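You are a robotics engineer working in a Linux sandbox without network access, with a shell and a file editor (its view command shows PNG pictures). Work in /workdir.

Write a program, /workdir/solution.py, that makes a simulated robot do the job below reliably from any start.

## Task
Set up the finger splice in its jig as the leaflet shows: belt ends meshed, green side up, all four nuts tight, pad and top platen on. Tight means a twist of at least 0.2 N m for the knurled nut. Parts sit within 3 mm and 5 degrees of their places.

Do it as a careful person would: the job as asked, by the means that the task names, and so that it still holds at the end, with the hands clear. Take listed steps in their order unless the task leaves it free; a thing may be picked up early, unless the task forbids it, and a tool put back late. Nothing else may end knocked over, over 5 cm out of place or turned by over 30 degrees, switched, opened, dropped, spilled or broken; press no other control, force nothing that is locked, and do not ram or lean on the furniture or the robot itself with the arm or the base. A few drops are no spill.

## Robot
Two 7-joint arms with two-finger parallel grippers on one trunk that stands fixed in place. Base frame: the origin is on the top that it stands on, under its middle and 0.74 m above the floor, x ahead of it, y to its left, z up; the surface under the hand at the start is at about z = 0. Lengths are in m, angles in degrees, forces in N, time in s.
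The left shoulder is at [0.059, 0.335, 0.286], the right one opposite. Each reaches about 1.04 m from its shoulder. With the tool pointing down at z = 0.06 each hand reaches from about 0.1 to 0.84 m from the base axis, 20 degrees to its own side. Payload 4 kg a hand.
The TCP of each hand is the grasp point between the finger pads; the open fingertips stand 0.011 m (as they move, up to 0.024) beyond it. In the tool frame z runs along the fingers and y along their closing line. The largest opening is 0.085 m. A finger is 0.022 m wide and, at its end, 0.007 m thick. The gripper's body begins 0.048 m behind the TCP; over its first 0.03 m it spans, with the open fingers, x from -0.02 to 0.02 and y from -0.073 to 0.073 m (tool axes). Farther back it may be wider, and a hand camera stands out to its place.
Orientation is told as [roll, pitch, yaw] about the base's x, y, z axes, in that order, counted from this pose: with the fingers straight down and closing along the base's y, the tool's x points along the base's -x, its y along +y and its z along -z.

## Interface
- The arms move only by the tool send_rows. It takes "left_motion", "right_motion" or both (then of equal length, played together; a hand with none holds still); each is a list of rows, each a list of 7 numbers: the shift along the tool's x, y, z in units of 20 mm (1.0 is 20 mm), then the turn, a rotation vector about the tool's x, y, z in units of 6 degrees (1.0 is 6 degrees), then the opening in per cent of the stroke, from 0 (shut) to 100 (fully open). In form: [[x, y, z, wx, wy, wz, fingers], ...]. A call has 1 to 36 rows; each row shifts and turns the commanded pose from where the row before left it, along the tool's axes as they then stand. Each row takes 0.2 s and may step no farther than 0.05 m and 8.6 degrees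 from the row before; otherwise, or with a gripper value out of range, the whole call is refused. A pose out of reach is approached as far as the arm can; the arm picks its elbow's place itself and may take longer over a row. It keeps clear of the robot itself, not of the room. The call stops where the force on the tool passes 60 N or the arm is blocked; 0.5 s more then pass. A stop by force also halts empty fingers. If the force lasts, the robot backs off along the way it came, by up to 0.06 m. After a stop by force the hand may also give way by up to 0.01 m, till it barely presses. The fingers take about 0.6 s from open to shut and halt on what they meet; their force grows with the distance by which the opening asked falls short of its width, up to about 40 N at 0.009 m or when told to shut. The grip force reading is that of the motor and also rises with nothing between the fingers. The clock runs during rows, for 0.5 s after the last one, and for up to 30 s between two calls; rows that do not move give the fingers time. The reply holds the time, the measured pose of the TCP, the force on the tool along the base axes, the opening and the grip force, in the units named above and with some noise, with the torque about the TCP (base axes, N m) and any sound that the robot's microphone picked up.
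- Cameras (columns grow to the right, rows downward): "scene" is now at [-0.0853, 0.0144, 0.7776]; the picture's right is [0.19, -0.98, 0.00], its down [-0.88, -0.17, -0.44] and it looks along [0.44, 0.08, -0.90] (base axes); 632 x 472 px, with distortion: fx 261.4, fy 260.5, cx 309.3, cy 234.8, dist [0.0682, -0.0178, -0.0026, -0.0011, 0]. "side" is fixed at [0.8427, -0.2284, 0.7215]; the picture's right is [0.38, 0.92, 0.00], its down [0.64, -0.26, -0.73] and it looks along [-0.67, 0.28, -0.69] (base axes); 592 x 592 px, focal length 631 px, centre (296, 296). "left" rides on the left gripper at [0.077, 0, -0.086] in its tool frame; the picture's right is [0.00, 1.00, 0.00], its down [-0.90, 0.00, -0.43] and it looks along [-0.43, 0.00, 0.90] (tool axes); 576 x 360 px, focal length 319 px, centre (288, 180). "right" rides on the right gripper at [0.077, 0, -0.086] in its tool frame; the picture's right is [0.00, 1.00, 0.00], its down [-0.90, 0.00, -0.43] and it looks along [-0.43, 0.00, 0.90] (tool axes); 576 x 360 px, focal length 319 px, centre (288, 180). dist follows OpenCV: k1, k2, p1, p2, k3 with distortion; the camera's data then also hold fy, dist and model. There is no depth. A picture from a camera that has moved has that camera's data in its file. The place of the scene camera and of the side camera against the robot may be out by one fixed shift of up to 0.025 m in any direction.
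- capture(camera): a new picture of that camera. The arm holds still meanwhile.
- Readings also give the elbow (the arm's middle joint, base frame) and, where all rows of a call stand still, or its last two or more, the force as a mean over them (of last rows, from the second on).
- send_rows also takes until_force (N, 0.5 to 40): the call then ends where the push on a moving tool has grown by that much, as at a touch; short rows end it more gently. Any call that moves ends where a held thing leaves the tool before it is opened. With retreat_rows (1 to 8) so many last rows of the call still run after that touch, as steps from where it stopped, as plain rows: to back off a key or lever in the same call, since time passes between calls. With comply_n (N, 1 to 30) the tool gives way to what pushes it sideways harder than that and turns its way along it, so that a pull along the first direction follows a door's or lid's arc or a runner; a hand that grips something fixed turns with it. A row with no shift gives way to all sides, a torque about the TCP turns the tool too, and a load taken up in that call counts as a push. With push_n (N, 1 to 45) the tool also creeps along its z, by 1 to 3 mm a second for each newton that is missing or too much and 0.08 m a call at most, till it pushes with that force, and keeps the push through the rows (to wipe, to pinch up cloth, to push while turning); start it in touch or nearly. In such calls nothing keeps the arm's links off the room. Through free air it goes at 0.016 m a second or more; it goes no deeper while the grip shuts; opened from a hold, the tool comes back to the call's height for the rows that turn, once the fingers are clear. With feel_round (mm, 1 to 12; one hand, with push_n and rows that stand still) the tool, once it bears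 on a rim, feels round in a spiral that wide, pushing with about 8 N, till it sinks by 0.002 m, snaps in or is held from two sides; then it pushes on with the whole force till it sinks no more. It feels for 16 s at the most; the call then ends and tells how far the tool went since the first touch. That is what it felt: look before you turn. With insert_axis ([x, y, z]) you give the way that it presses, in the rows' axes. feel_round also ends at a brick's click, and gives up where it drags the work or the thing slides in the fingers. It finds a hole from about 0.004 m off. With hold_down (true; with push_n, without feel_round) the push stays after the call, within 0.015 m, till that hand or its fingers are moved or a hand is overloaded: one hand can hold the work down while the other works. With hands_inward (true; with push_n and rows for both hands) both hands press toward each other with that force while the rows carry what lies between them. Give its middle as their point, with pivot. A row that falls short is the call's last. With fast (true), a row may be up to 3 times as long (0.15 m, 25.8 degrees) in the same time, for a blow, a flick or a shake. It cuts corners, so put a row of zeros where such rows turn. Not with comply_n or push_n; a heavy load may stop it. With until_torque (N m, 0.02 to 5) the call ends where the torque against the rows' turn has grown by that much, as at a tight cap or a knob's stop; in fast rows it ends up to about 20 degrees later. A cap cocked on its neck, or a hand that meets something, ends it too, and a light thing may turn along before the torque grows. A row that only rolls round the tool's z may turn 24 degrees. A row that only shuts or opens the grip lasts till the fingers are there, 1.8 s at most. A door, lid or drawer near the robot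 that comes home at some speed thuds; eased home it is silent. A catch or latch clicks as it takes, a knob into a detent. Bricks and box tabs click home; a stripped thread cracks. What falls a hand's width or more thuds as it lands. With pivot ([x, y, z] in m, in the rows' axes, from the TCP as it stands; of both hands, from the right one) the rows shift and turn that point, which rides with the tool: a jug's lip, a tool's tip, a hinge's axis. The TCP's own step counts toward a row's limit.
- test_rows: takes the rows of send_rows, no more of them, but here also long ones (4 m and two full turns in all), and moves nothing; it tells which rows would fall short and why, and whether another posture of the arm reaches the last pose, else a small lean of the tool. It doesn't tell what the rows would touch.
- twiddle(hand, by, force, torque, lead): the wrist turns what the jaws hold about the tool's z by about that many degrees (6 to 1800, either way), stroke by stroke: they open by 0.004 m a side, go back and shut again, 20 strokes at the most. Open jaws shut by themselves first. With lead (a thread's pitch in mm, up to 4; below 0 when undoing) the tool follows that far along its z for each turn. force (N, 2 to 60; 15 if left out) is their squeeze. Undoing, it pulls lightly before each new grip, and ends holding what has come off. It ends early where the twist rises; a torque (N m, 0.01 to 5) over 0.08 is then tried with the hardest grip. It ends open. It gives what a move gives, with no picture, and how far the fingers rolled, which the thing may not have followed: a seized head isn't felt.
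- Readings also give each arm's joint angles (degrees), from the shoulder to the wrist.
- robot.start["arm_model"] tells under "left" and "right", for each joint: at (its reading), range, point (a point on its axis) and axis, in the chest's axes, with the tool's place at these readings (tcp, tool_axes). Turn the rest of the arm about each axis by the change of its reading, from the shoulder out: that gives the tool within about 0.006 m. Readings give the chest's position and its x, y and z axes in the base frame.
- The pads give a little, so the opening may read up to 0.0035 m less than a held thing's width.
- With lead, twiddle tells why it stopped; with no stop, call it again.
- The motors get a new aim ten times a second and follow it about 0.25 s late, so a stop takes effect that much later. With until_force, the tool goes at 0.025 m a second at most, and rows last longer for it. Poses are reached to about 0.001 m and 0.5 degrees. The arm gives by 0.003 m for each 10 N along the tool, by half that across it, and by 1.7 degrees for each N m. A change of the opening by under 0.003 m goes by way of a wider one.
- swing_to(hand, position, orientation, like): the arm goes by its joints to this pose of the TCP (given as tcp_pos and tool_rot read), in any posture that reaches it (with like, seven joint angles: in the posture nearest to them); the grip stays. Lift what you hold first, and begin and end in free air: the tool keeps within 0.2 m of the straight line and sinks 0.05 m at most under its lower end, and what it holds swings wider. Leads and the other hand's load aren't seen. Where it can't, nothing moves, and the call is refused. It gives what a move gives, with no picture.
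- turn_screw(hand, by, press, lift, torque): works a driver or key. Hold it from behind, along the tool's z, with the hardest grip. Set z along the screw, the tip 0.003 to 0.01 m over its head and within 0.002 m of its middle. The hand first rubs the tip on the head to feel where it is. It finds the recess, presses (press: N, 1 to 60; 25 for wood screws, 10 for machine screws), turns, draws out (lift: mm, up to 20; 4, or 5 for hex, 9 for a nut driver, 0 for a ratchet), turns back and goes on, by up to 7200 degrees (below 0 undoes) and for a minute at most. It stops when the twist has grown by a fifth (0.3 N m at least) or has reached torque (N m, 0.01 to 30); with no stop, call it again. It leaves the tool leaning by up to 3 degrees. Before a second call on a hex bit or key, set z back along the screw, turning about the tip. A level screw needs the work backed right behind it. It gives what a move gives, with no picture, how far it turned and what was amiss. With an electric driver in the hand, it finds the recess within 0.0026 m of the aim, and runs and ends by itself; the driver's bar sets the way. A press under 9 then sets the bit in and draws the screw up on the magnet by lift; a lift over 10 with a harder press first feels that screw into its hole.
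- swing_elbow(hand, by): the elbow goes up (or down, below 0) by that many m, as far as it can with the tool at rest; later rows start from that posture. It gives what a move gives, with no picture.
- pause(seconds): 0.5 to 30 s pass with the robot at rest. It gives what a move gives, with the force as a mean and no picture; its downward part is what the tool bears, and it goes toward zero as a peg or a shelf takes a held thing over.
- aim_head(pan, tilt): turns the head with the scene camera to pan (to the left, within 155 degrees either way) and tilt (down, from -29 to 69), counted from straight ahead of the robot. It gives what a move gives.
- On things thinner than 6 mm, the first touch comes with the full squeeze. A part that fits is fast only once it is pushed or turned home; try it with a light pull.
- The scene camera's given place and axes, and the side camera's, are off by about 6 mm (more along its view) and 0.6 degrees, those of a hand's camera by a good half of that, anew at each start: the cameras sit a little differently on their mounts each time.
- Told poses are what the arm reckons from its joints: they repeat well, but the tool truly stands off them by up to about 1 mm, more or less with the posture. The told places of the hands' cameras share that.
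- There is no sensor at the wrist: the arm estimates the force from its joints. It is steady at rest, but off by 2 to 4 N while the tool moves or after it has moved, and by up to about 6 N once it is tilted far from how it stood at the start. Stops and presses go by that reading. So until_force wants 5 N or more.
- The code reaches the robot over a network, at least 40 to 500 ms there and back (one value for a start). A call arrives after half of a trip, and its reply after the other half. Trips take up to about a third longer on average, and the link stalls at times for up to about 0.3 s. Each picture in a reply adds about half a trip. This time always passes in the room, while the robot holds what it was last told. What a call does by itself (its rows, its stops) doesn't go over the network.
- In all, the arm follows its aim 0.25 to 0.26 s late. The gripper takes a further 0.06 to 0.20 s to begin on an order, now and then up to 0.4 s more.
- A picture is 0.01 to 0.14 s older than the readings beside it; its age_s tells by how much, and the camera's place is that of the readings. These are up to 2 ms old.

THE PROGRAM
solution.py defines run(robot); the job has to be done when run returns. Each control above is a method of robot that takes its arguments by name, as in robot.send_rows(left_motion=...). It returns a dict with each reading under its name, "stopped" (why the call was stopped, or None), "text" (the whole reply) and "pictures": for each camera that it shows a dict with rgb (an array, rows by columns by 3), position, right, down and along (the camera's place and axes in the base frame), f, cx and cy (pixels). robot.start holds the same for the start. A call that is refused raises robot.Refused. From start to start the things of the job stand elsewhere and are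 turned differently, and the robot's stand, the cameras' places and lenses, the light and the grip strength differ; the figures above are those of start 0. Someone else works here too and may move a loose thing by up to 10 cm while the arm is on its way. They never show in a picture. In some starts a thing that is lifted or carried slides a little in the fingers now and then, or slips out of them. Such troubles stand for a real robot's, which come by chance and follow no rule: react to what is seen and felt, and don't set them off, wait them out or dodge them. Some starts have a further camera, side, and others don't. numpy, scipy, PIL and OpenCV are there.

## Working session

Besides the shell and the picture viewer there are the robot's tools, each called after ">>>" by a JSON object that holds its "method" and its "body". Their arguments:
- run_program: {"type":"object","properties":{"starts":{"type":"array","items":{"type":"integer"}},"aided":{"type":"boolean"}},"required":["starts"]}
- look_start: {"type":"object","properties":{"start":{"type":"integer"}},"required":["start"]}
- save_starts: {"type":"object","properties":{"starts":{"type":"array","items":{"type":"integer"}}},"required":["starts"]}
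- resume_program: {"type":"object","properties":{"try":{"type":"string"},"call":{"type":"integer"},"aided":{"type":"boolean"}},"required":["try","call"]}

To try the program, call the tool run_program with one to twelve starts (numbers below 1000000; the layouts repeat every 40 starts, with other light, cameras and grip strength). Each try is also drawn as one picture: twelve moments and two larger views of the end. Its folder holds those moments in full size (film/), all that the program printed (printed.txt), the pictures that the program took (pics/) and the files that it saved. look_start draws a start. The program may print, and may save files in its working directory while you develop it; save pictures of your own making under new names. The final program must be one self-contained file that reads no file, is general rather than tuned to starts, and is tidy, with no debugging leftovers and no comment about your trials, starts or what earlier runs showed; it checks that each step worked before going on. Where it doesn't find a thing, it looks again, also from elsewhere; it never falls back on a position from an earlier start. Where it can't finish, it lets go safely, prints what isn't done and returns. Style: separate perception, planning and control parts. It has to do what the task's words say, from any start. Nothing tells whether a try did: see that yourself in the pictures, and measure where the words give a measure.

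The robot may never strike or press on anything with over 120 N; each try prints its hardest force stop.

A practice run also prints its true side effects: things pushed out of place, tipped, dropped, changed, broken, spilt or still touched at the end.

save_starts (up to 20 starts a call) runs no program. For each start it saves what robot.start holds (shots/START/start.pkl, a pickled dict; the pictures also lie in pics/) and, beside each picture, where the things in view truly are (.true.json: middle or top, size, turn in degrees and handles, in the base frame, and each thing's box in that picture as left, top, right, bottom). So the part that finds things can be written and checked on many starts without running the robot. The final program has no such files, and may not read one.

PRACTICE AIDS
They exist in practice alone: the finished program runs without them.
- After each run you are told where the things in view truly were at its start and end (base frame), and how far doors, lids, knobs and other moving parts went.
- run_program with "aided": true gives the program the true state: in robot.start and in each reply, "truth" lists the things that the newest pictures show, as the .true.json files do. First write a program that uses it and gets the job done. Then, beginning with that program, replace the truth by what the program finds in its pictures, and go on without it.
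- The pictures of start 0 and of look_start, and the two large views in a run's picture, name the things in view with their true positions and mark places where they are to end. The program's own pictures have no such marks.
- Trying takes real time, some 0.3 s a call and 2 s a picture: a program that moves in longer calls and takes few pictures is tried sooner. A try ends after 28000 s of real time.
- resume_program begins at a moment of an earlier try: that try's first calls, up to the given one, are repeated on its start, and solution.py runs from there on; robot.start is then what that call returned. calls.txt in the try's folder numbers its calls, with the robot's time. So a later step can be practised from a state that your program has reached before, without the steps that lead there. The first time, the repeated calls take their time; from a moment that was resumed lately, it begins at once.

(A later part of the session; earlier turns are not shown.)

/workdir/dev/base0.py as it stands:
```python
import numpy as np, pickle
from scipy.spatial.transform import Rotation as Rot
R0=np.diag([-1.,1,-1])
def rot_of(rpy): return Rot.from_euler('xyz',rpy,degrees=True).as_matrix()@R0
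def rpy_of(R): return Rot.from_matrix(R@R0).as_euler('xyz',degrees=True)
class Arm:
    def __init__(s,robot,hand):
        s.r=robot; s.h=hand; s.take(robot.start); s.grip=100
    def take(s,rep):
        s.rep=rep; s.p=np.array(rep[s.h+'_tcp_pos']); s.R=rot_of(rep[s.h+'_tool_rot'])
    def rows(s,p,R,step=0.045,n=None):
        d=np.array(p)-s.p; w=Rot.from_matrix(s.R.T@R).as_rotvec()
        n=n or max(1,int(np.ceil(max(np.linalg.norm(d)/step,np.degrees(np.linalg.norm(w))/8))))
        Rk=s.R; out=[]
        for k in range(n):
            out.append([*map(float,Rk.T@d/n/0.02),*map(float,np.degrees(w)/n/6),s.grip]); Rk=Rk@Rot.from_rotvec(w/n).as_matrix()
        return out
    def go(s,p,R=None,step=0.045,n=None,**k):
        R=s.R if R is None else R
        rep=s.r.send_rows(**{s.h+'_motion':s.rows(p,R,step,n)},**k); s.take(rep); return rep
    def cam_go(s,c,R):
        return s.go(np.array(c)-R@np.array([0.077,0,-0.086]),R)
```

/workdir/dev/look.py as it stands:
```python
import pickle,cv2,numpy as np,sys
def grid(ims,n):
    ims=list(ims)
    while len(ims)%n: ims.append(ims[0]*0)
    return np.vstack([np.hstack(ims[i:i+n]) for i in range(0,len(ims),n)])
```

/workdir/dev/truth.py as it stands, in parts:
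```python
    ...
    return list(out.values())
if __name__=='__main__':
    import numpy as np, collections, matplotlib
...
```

View /workdir/dev/a.png

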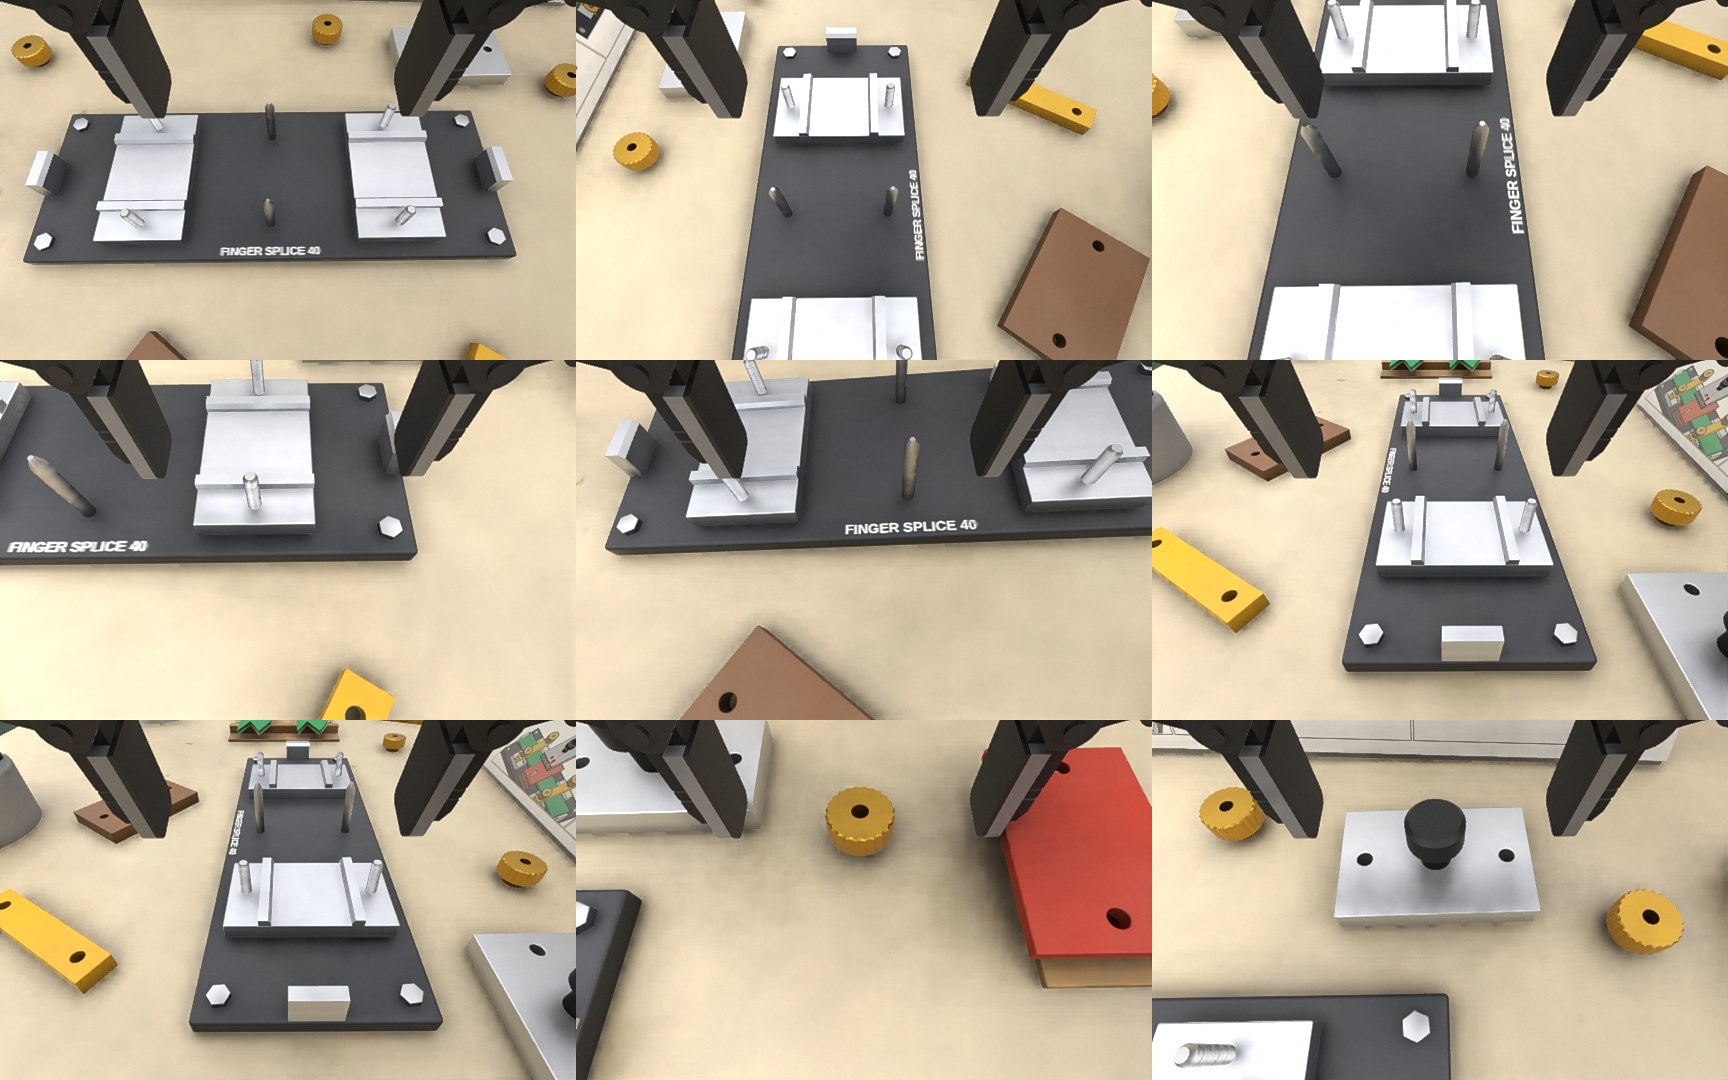

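```bash
cd /workdir; cat > dev/measure.py <<'E'
import sys; sys.path.insert(0,'dev')
from look import *
from base0 import *
from scipy.ndimage import map_coordinates, gaussian_filter1d
from scipy.optimize import least_squares
P=pickle.load(open('runs/006_start0/pics.pkl','rb'))
def cam(p,d=np.zeros(6)):
    R=np.array([p['right'],p['down'],p['along']]); R=Rot.from_matrix(R).as_matrix()
    return Rot.from_rotvec(d[3:]).as_matrix()@R, p['position']+R.T@d[:3]
def proj(p,Rc,X):
    Y=(X-Rc[1])@Rc[0].T
    return Y[:,:2]/Y[:,2:]*p['f']+[p['cx'],p['cy']]
G=dict(bu=.15,bv=.055,bz=.01,u0=.055,u1=.105,v=.045,z=.02,w0=.021,w1=.026,wz=.024,s0=.141,s1=.149,sv=.012,sz=.028)
def seg(a,b,n,k): 
    t=np.linspace(0.12,0.88,k)[:,None]; a=np.array(a,float);b=np.array(b,float)
    return np.hstack([a+(b-a)*t,np.tile((b-a)/np.linalg.norm(b-a),(k,1)),np.tile(n,(k,1))])
def model(g):
    S=[]
    def rect(u0,u1,v0,v1,z,pol,k,tag):
        for a,b,n in (((v0,u0,z),(v0,u1,z),(-1,0,0)),((v1,u0,z),(v1,u1,z),(1,0,0)),((v0,u0,z),(v1,u0,z),(0,-1,0)),((v0,u1,z),(v1,u1,z),(0,1,0))):
            s=seg(a,b,n,k); S.append(np.hstack([s,np.full((k,1),pol),np.full((k,1),tag)]))
    rect(-g['bu'],g['bu'],-g['bv'],g['bv'],g['bz'],-1,30,0)
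    for s in (1,-1):
        rect(*sorted((s*g['u0'],s*g['u1'])),-g['v'],g['v'],g['z'],1,14,1)
        rect(*sorted((s*g['s0'],s*g['s1'])),-g['sv'],g['sv'],g['sz'],1,5,2)
    return np.vstack(S)
J=np.array([0.255,-0.03,0])
idx=[0,1,2,3,4,5,6,7,8,9,10,11,12,13,14,17]
keys=['bu','bv','bz','u0','u1','z','s0','s1','sv','sz']
def unpack(x):
    g=dict(G); g.update(zip(keys,x[:len(keys)])); return g,x[len(keys)],x[len(keys)+1:].reshape(-1,6)
def measure(p,Rc,M,r):
    X=M[:,:3]+J; uv=proj(p,Rc,X); t=proj(p,Rc,X+1e-4*M[:,3:6])-uv; t/=np.linalg.norm(t,axis=1)[:,None]
    n=t[:,::-1]*[1,-1]; o=proj(p,Rc,X+1e-4*M[:,6:9])-uv; n*=np.sign((n*o).sum(1))[:,None]
    far=((Rc[1]-X)*M[:,6:9]).sum(1)<-0.003
    s=np.arange(-r-2,r+2.01,.25); g=p['rgb'].astype(float).mean(2)
    prof=sum(map_coordinates(g,((uv+k*t)[:,None,:]+s[None,:,None]*n[:,None,:]-.5).transpose(2,0,1)[::-1],order=1) for k in (-1,0,1))/3
    d=-gaussian_filter1d(prof,2.5,axis=1,order=1)*M[:,9:10]*4; d[:,:8]=0; d[:,-8:]=0
    k=d.argmax(1).clip(1,len(s)-2); i=np.arange(len(k)); a,b,c=d[i,k-1],d[i,k],d[i,k+1]
    off=s[k]+.25*.5*(a-c)/np.minimum(a-2*b+c,-1e-6)
    ok=far&(b>20)&(uv[:,0]>8)&(uv[:,0]<568)&(uv[:,1]>8)&(uv[:,1]<352)&~((uv[:,1]>235)&((uv[:,0]<190)|(uv[:,0]>395)))
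    return ok,uv+off[:,None]*n,n
x=np.r_[[G[k] for k in keys],0,np.zeros(6*len(idx))]
for it,r in enumerate((12,8,5,3,2,2)):
    g,b,D=unpack(x); M=model(g); obs=[measure(P[i],cam(P[i],d),M,r) for i,d in zip(idx,D)]
    def res(x):
        g,b,D=unpack(x); M=model(g); out=[]
        for i,d,(ok,q,n) in zip(idx,D,obs):
            out.append((((proj(P[i],cam(P[i],d),M[:,:3]+J)-q)*n).sum(1)+b*M[:,9])[ok])
        out.append(((D-D.mean(0))/[.001,.001,.001,.004,.004,.004]).ravel()*.3)
        out.append((x[:len(keys)]-[G[k] for k in keys])/(.0001 if it<1 else .01)*.3); out.append(D.mean(0)/[.003,.003,.003,.006,.006,.006]*.3)
        out.append([(g['z']-.02)*1e5])
        return np.concatenate(out)
    s=least_squares(res,x,loss='soft_l1',f_scale=.3,x_scale=np.r_[np.full(len(keys),.001),1,np.full(6*len(idx),.001)],max_nfev=12); x=s.x
    print(r,np.median(abs(s.fun)),{k:round(v*1000,2) for k,v in unpack(x)[0].items()},unpack(x)[1])
g,b,D=unpack(x); np.set_printoptions(precision=2,suppress=True); print(np.c_[D[:,:3]*1000,np.degrees(D[:,3:])])
pickle.dump({i:cam(P[i],d) for i,d in zip(idx,D)},open('dev/cams.pkl','wb'))
E
python3 dev/measure.py
```

```text
12 0.5845004297859031 {'bu': np.float64(149.96), 'bv': np.float64(52.76), 'bz': np.float64(8.84), 'u0': np.float64(55.29), 'u1': np.float64(106.02), 'v': 45.0, 'z': np.float64(20.0), 'w0': 21.0, 'w1': 26.0, 'wz': 24.0, 's0': np.float64(141.0), 's1': np.float64(149.25), 'sv': np.float64(12.0), 'sz': np.float64(29.0)} -1.88028568209312
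8 0.5564506226257375 {'bu': np.float64(150.48), 'bv': np.float64(54.3), 'bz': np.float64(10.82), 'u0': np.float64(55.87), 'u1': np.float64(104.83), 'v': 45.0, 'z': np.float64(20.0), 'w0': 21.0, 'w1': 26.0, 'wz': 24.0, 's0': np.float64(141.11), 's1': np.float64(150.19), 'sv': np.float64(10.27), 'sz': np.float64(27.56)} 0.5214814526088853
5 0.2345819119436747 {'bu': np.float64(151.25), 'bv': np.float64(55.14), 'bz': np.float64(9.41), 'u0': np.float64(56.35), 'u1': np.float64(104.39), 'v': 45.0, 'z': np.float64(20.0), 'w0': 21.0, 'w1': 26.0, 'wz': 24.0, 's0': np.float64(141.14), 's1': np.float64(150.79), 'sv': np.float64(11.38), 'sz': np.float64(26.44)} 0.3160503636054689
3 0.20294229097988029 {'bu': np.float64(151.15), 'bv': np.float64(55.12), 'bz': np.float64(8.89), 'u0': np.float64(56.13), 'u1': np.float64(104.27), 'v': 45.0, 'z': np.float64(20.0), 'w0': 21.0, 'w1': 26.0, 'wz': 24.0, 's0': np.float64(140.84), 's1': np.float64(150.97), 'sv': np.float64(12.18), 'sz': np.float64(26.23)} 0.12103820024909082
2 0.08698600182020924 {'bu': np.float64(150.05), 'bv': np.float64(54.8), 'bz': np.float64(8.95), 'u0': np.float64(55.04), 'u1': np.float64(103.99), 'v': 45.0, 'z': np.float64(20.0), 'w0': 21.0, 'w1': 26.0, 'wz': 24.0, 's0': np.float64(142.44), 's1': np.float64(149.9), 'sv': np.float64(12.32), 'sz': np.float64(26.72)} -0.10092637237009508
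2 0.08271499652655642 {'bu': np.float64(150.04), 'bv': np.float64(54.83), 'bz': np.float64(8.93), 'u0': np.float64(53.79), 'u1': np.float64(103.99), 'v': 45.0, 'z': np.float64(20.0), 'w0': 21.0, 'w1': 26.0, 'wz': 24.0, 's0': np.float64(143.24), 's1': np.float64(149.86), 'sv': np.float64(12.39), 'sz': np.float64(26.71)} -0.0930680467838936
[[-14.96   9.95  -3.5   -1.43  -1.55  -0.68]
 [ -2.36   3.96   0.02   0.74  -0.13  -1.03]
 [  7.3    7.41   2.35  -0.48   0.26  -0.61]
 [  6.34   3.     4.44   0.24   0.5   -0.47]
 [  9.47   1.17   3.28   0.27   0.43  -0.54]
 [ 16.34  -0.32   2.7    0.25   0.2   -0.66]
 [  4.9  -12.39   0.62   0.37   0.14  -0.64]
 [ -0.36   1.73   0.49   0.2    0.61  -0.71]
 [  3.73   1.24   0.94   0.08   0.27  -0.63]
 [  3.55   1.42   1.11   0.23   0.25  -0.45]
 [ -0.45   4.68   0.61   0.21   0.6   -0.53]
 [  7.35   5.21   3.37   0.07   0.2   -0.75]
 [  4.01   1.65   0.76   0.19   0.17  -0.67]
 [  1.38   1.49   1.13   0.09   0.71  -0.6 ]
 [  3.96   2.1    0.65   0.22   0.22  -0.66]
 [ 13.75 -10.82  -7.04   0.13   0.23  -0.75]]
```

```bash
cd /workdir; cat > dev/ov.py <<'E'
exec(open('dev/measure.py').read().split("x=np.r_[")[0])
ims=[]
for i in (0,2,4,6):
    p=P[i]; im=cv2.resize(p['rgb'][:,:,::-1],None,fx=1.5,fy=1.5,interpolation=cv2.INTER_CUBIC)
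    for q in proj(p,cam(p),model(G)[:,:3]+J): cv2.circle(im,tuple(int(v) for v in q*1.5),1,(0,0,255),-1)
    ims.append(im)
cv2.imwrite('dev/a.png',grid(ims,2))
E
python3 dev/ov.py
```

```text
(no output)
```

View /workdir/dev/a.png

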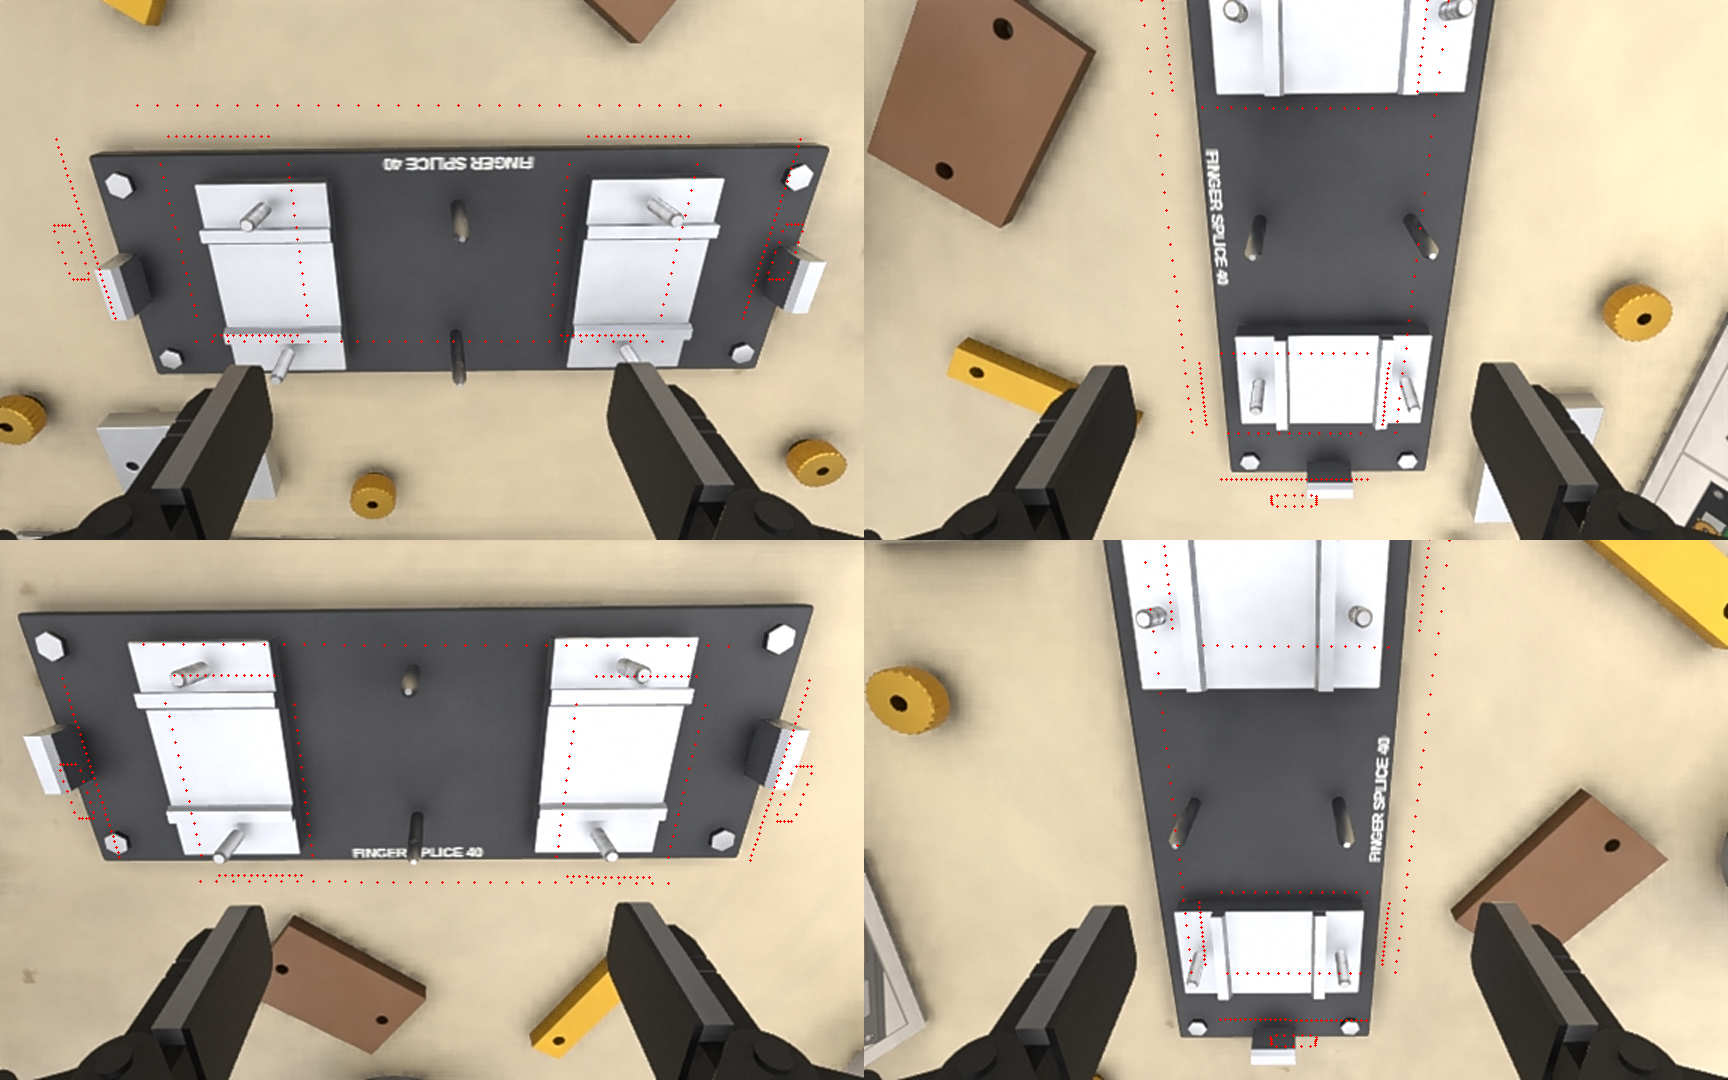

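```bash
cd /workdir; python3 - <<'E'
s=open('dev/measure.py').read()
s=s.replace("J=np.array([0.255,-0.03,0])","J=np.array([0.272,-0.019,0])\ndef W(X,j): return X@Rot.from_euler('z',j[2]).as_matrix().T+J+[j[0],j[1],0]")
s=s.replace("def measure(p,Rc,M,r):\n    X=M[:,:3]+J;","def measure(p,Rc,M,r,j):\n    X=W(M[:,:3],j);")
s=s.replace("x[len(keys)+1:].reshape(-1,6)","x[len(keys)+4:].reshape(-1,6)").replace("keys],0,np","keys],0,0,0,0,np")
s=s.replace("M,r) for i,d","M,r,x[len(keys)+1:len(keys)+4]) for i,d").replace("M[:,:3]+J)-q","W(M[:,:3],x[len(keys)+1:len(keys)+4]))-q").replace(",1,np.full(6",",1,.001,.001,.004,np.full(6")
s=s.replace("ok=far&","ok=(far|(M[:,10]==1))&").replace("round(v*1000,2)","round(float(v)*1000,2)").replace("unpack(x)[1])","x[len(keys):len(keys)+4])")
s=s.replace("keys=['bu','bv','bz','u0','u1','z',","keys=['bu','bv','bz','u0','u1','v','z',").replace("out.append([(g['z']-.02)*1e5])","out.append([(g['z']-.02)*1e3])").replace("max_nfev=12","max_nfev=30").replace("(12,8,5,3,2,2)","(10,6,4,3,2,2)").replace("it<1","it<2")
s=s.replace("pickle.dump({i:cam(P[i],d)","pickle.dump({'j':x[len(keys)+1:len(keys)+4]}|{i:cam(P[i],d)")
open('dev/measure.py','w').write(s)
E
python3 dev/measure.py
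```

```text
10 0.10640414313059052 {'bu': 149.78, 'bv': 54.72, 'bz': 9.97, 'u0': 52.23, 'u1': 103.79, 'v': 44.73, 'z': 20.52, 'w0': 21.0, 'w1': 26.0, 'wz': 24.0, 's0': 142.37, 's1': 148.86, 'sv': 11.98, 'sz': 27.92} [ 0.17709642 -0.0024171  -0.0006135   0.00770722]
6 0.08634716693531236 {'bu': 149.99, 'bv': 54.87, 'bz': 9.9, 'u0': 52.22, 'u1': 103.86, 'v': 44.81, 'z': 20.65, 'w0': 21.0, 'w1': 26.0, 'wz': 24.0, 's0': 142.38, 's1': 149.11, 'sv': 12.04, 'sz': 27.93} [ 0.1439148  -0.00248279 -0.00069122  0.00629118]
4 0.08069006505334611 {'bu': 150.19, 'bv': 54.96, 'bz': 9.22, 'u0': 52.29, 'u1': 103.97, 'v': 44.86, 'z': 20.02, 'w0': 21.0, 'w1': 26.0, 'wz': 24.0, 's0': 142.38, 's1': 149.65, 'sv': 12.18, 'sz': 26.93} [ 0.15767493 -0.00245972 -0.00066642  0.00569591]
3 0.07551340891754175 {'bu': 150.18, 'bv': 54.97, 'bz': 9.25, 'u0': 52.29, 'u1': 103.99, 'v': 44.88, 'z': 20.02, 'w0': 21.0, 'w1': 26.0, 'wz': 24.0, 's0': 142.36, 's1': 149.75, 'sv': 12.17, 'sz': 26.93} [ 0.14881598 -0.00245671 -0.00064453  0.0058036 ]
2 0.07206079577423108 {'bu': 150.17, 'bv': 54.96, 'bz': 9.26, 'u0': 52.28, 'u1': 103.97, 'v': 44.89, 'z': 20.02, 'w0': 21.0, 'w1': 26.0, 'wz': 24.0, 's0': 142.35, 's1': 149.75, 'sv': 12.17, 'sz': 26.94} [ 0.14390165 -0.00244583 -0.00065222  0.00574658]
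2 0.07256884552886836 {'bu': 150.17, 'bv': 54.96, 'bz': 9.25, 'u0': 52.28, 'u1': 103.98, 'v': 44.89, 'z': 20.02, 'w0': 21.0, 'w1': 26.0, 'wz': 24.0, 's0': 142.35, 's1': 149.75, 'sv': 12.17, 'sz': 26.94} [ 0.14385223 -0.00244465 -0.00065098  0.00572531]
[[-1.12 -2.94  0.85 -0.11  0.22 -0.3 ]
 [-1.53 -3.09  0.95 -0.08  0.28 -0.26]
 [-1.56 -2.77  1.   -0.05  0.31 -0.27]
 [-1.14 -3.08  1.15  0.18  0.43 -0.2 ]
 [-1.1  -2.72  1.13  0.21  0.33 -0.28]
 [-1.47 -3.03  1.15  0.24  0.11 -0.35]
 [-1.53 -2.61  1.17  0.    0.12 -0.35]
 [-1.28 -2.84  0.83  0.16  0.1  -0.36]
 [-1.05 -3.01  1.06  0.22  0.23 -0.28]
 [-1.19 -2.87  1.46  0.19  0.27 -0.27]
 [-1.22 -3.18  1.07  0.17  0.44 -0.18]
 [-1.29 -2.92  0.98  0.01  0.47 -0.18]
 [-1.49 -2.99  1.   -0.14  0.25 -0.26]
 [-1.02 -2.99  1.1  -0.18  0.24 -0.27]
 [-1.48 -2.53  0.98 -0.3   0.22 -0.29]
 [-1.65 -2.71  0.82  0.06  0.11 -0.42]]
```

```bash
cd /workdir; cat > dev/sweep.py <<'E'
exec(open('dev/measure.py').read().split("x=np.r_[")[0])
C=pickle.load(open('dev/cams.pkl','rb')); j=C['j']
def warp(i,X):
    uv=proj(P[i],C[i],W(X.reshape(-1,3),j)).reshape(*X.shape[:2],2).astype('f')-.5
    return cv2.remap(P[i]['rgb'][:,:,::-1].copy(),uv[...,0],uv[...,1],cv2.INTER_CUBIC)
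def panel(i,o,a,b,ra,rb,s=10):
    A,B=np.meshgrid(np.arange(ra[0],ra[1],1/s),np.arange(rb[1],rb[0],-1/s))
    im=warp(i,(np.array(o)+A[...,None]*a+B[...,None]*b)/1000)
    for t in range(ra[0],ra[1]):
        if t%5==0: cv2.putText(im,str(t),(int((t-ra[0])*s)-8,24),0,.4,(0,0,255))
        cv2.line(im,(int((t-ra[0])*s),0),(int((t-ra[0])*s),12 if t%5==0 else 5),(0,0,255))
    for t in range(rb[0],rb[1]):
        y=int((rb[1]-t)*s)
        if t%5==0: cv2.putText(im,str(t),(14,y+4),0,.4,(0,0,255)); im[min(y,len(im)-1),::6]=(0,0,255)
        cv2.line(im,(0,y),(12 if t%5==0 else 5,y),(0,0,255))
    return im
ex,ey,ez=np.eye(3)
if __name__=='__main__':
  cv2.imwrite('dev/a.png',np.vstack([
    np.hstack([panel(17,(0,-78,0),ex,ez,(-50,50),(10,52),9),panel(17,(0,-104,0),ex,ez,(-50,50),(0,42),9)]),
    np.hstack([panel(11,(0,0,0),ex,ez,(-50,50),(5,60),9),panel(17,(0,0,0),ex,ez,(-50,50),(5,60),9)]),
    np.hstack([panel(14,(-38,0,0),ey,ez,(-125,-25),(10,55),9),panel(13,(-33,0,0),ey,ez,(-50,50),(10,55),9)])]))
E
python3 dev/sweep.py
```

```text
(no output)
```

View /workdir/dev/a.png

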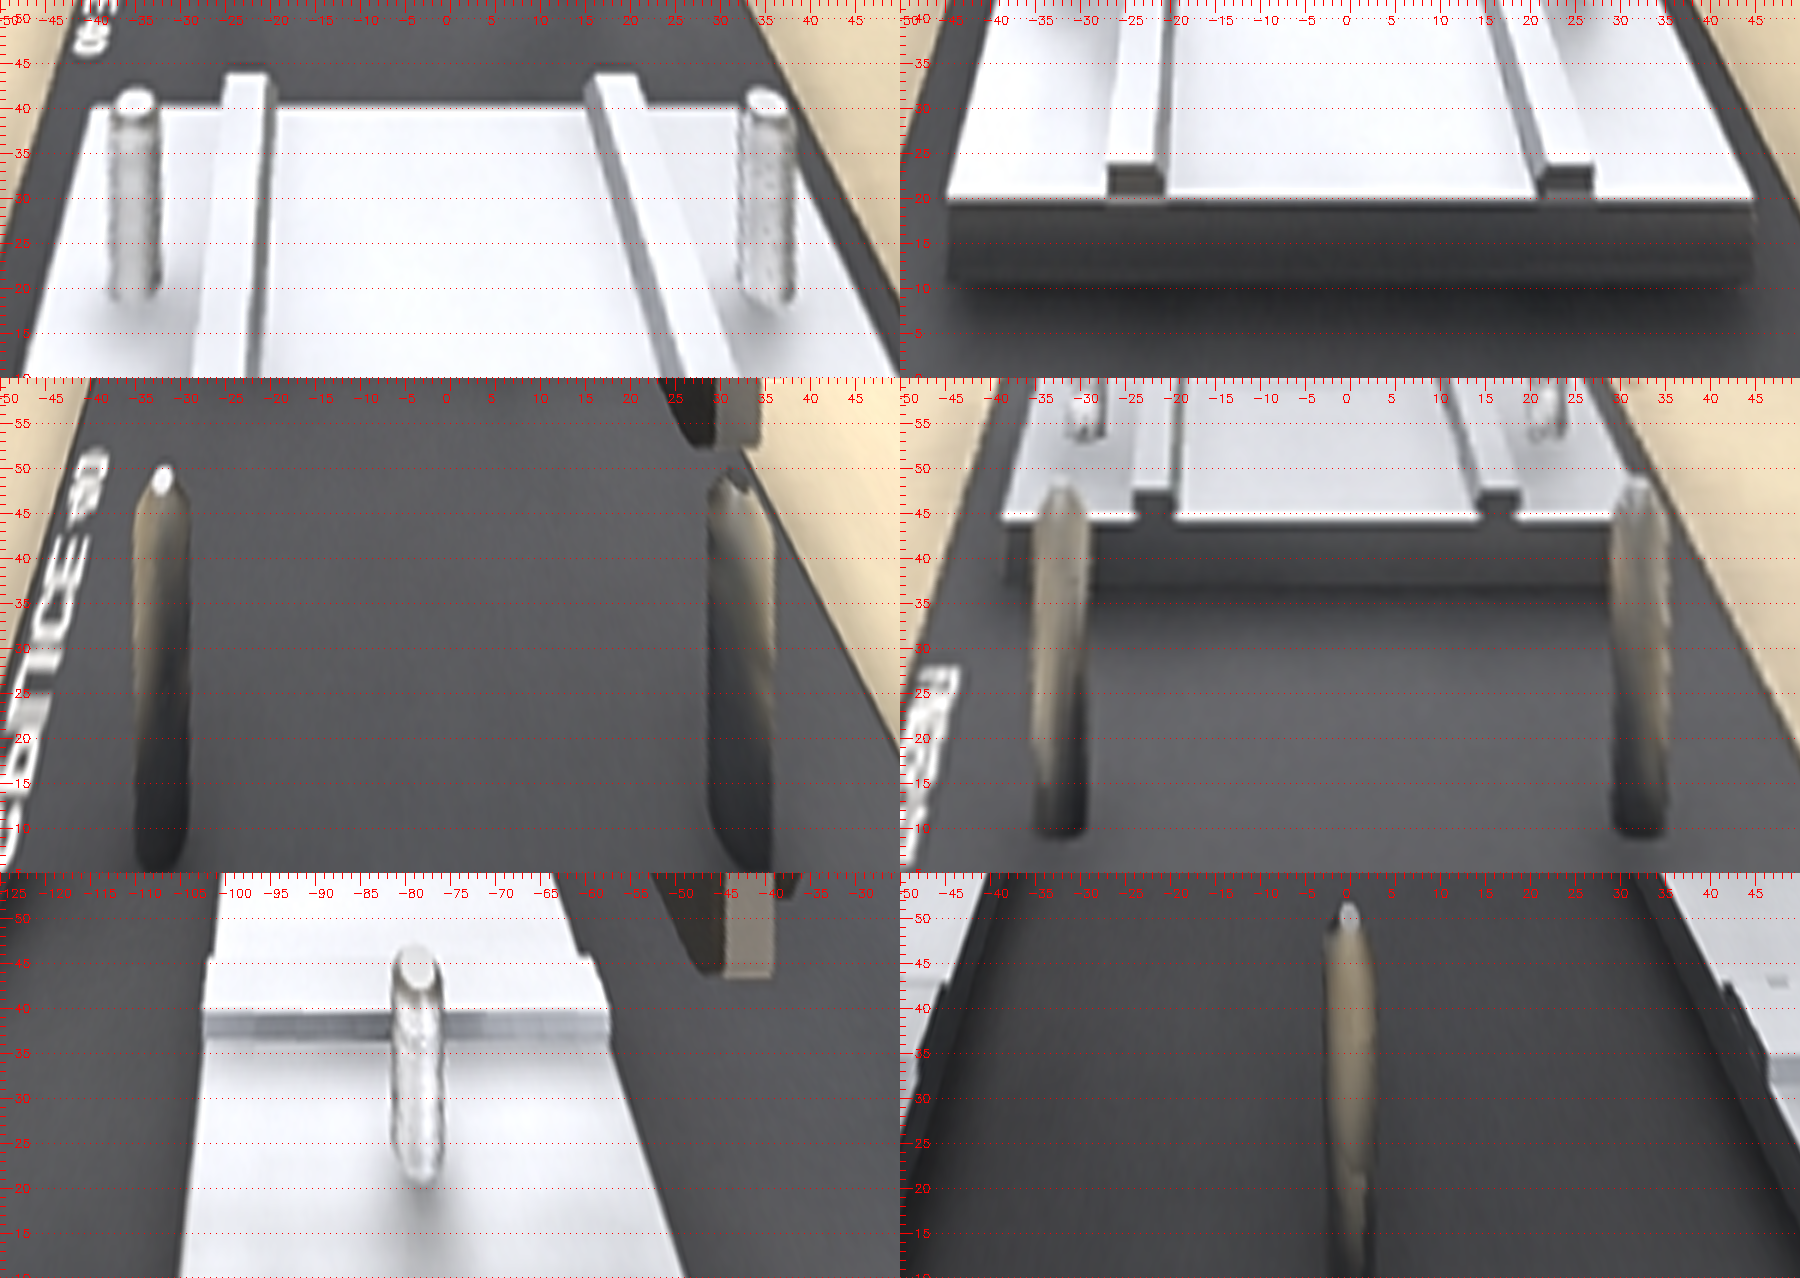

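```bash
cd /workdir; cat > dev/sweep2.py <<'E'
exec(open('dev/sweep.py').read().split("if __name__")[0])
def W(X,j): return X
d=np.r_[-1.3e-3,-2.9e-3,1.05e-3,np.radians([.05,.26,-.28])]
P=P+pickle.load(open('runs/004_start0/pics.pkl','rb'))
for i in range(18,len(P)): C[i]=cam(P[i],d*(i<38))
cv2.imwrite('dev/a.png',np.vstack([
    np.hstack([panel(19,(352,-251,16),ey,ex,(-25,25),(-25,25),9),panel(19,(339,-251,0),ey,ez,(-25,25),(-10,40),9),panel(21,(384,-166,12),ey,ex,(-50,50),(-35,35),9)[:450]]),
    np.hstack([panel(21,(384,-166,38),ey,ex,(-25,25),(-25,25),9),panel(21,(356,-166,0),ey,ez,(-25,25),(-10,40),9),panel(20,(340,-330,17),ex,ey,(-50,50),(-20,30),9)]),
    panel(39,(218,270,19),-ey,ex,(-100,100),(-28,28),9)]))
E
python3 dev/sweep2.py
```

```text
(no output)
```

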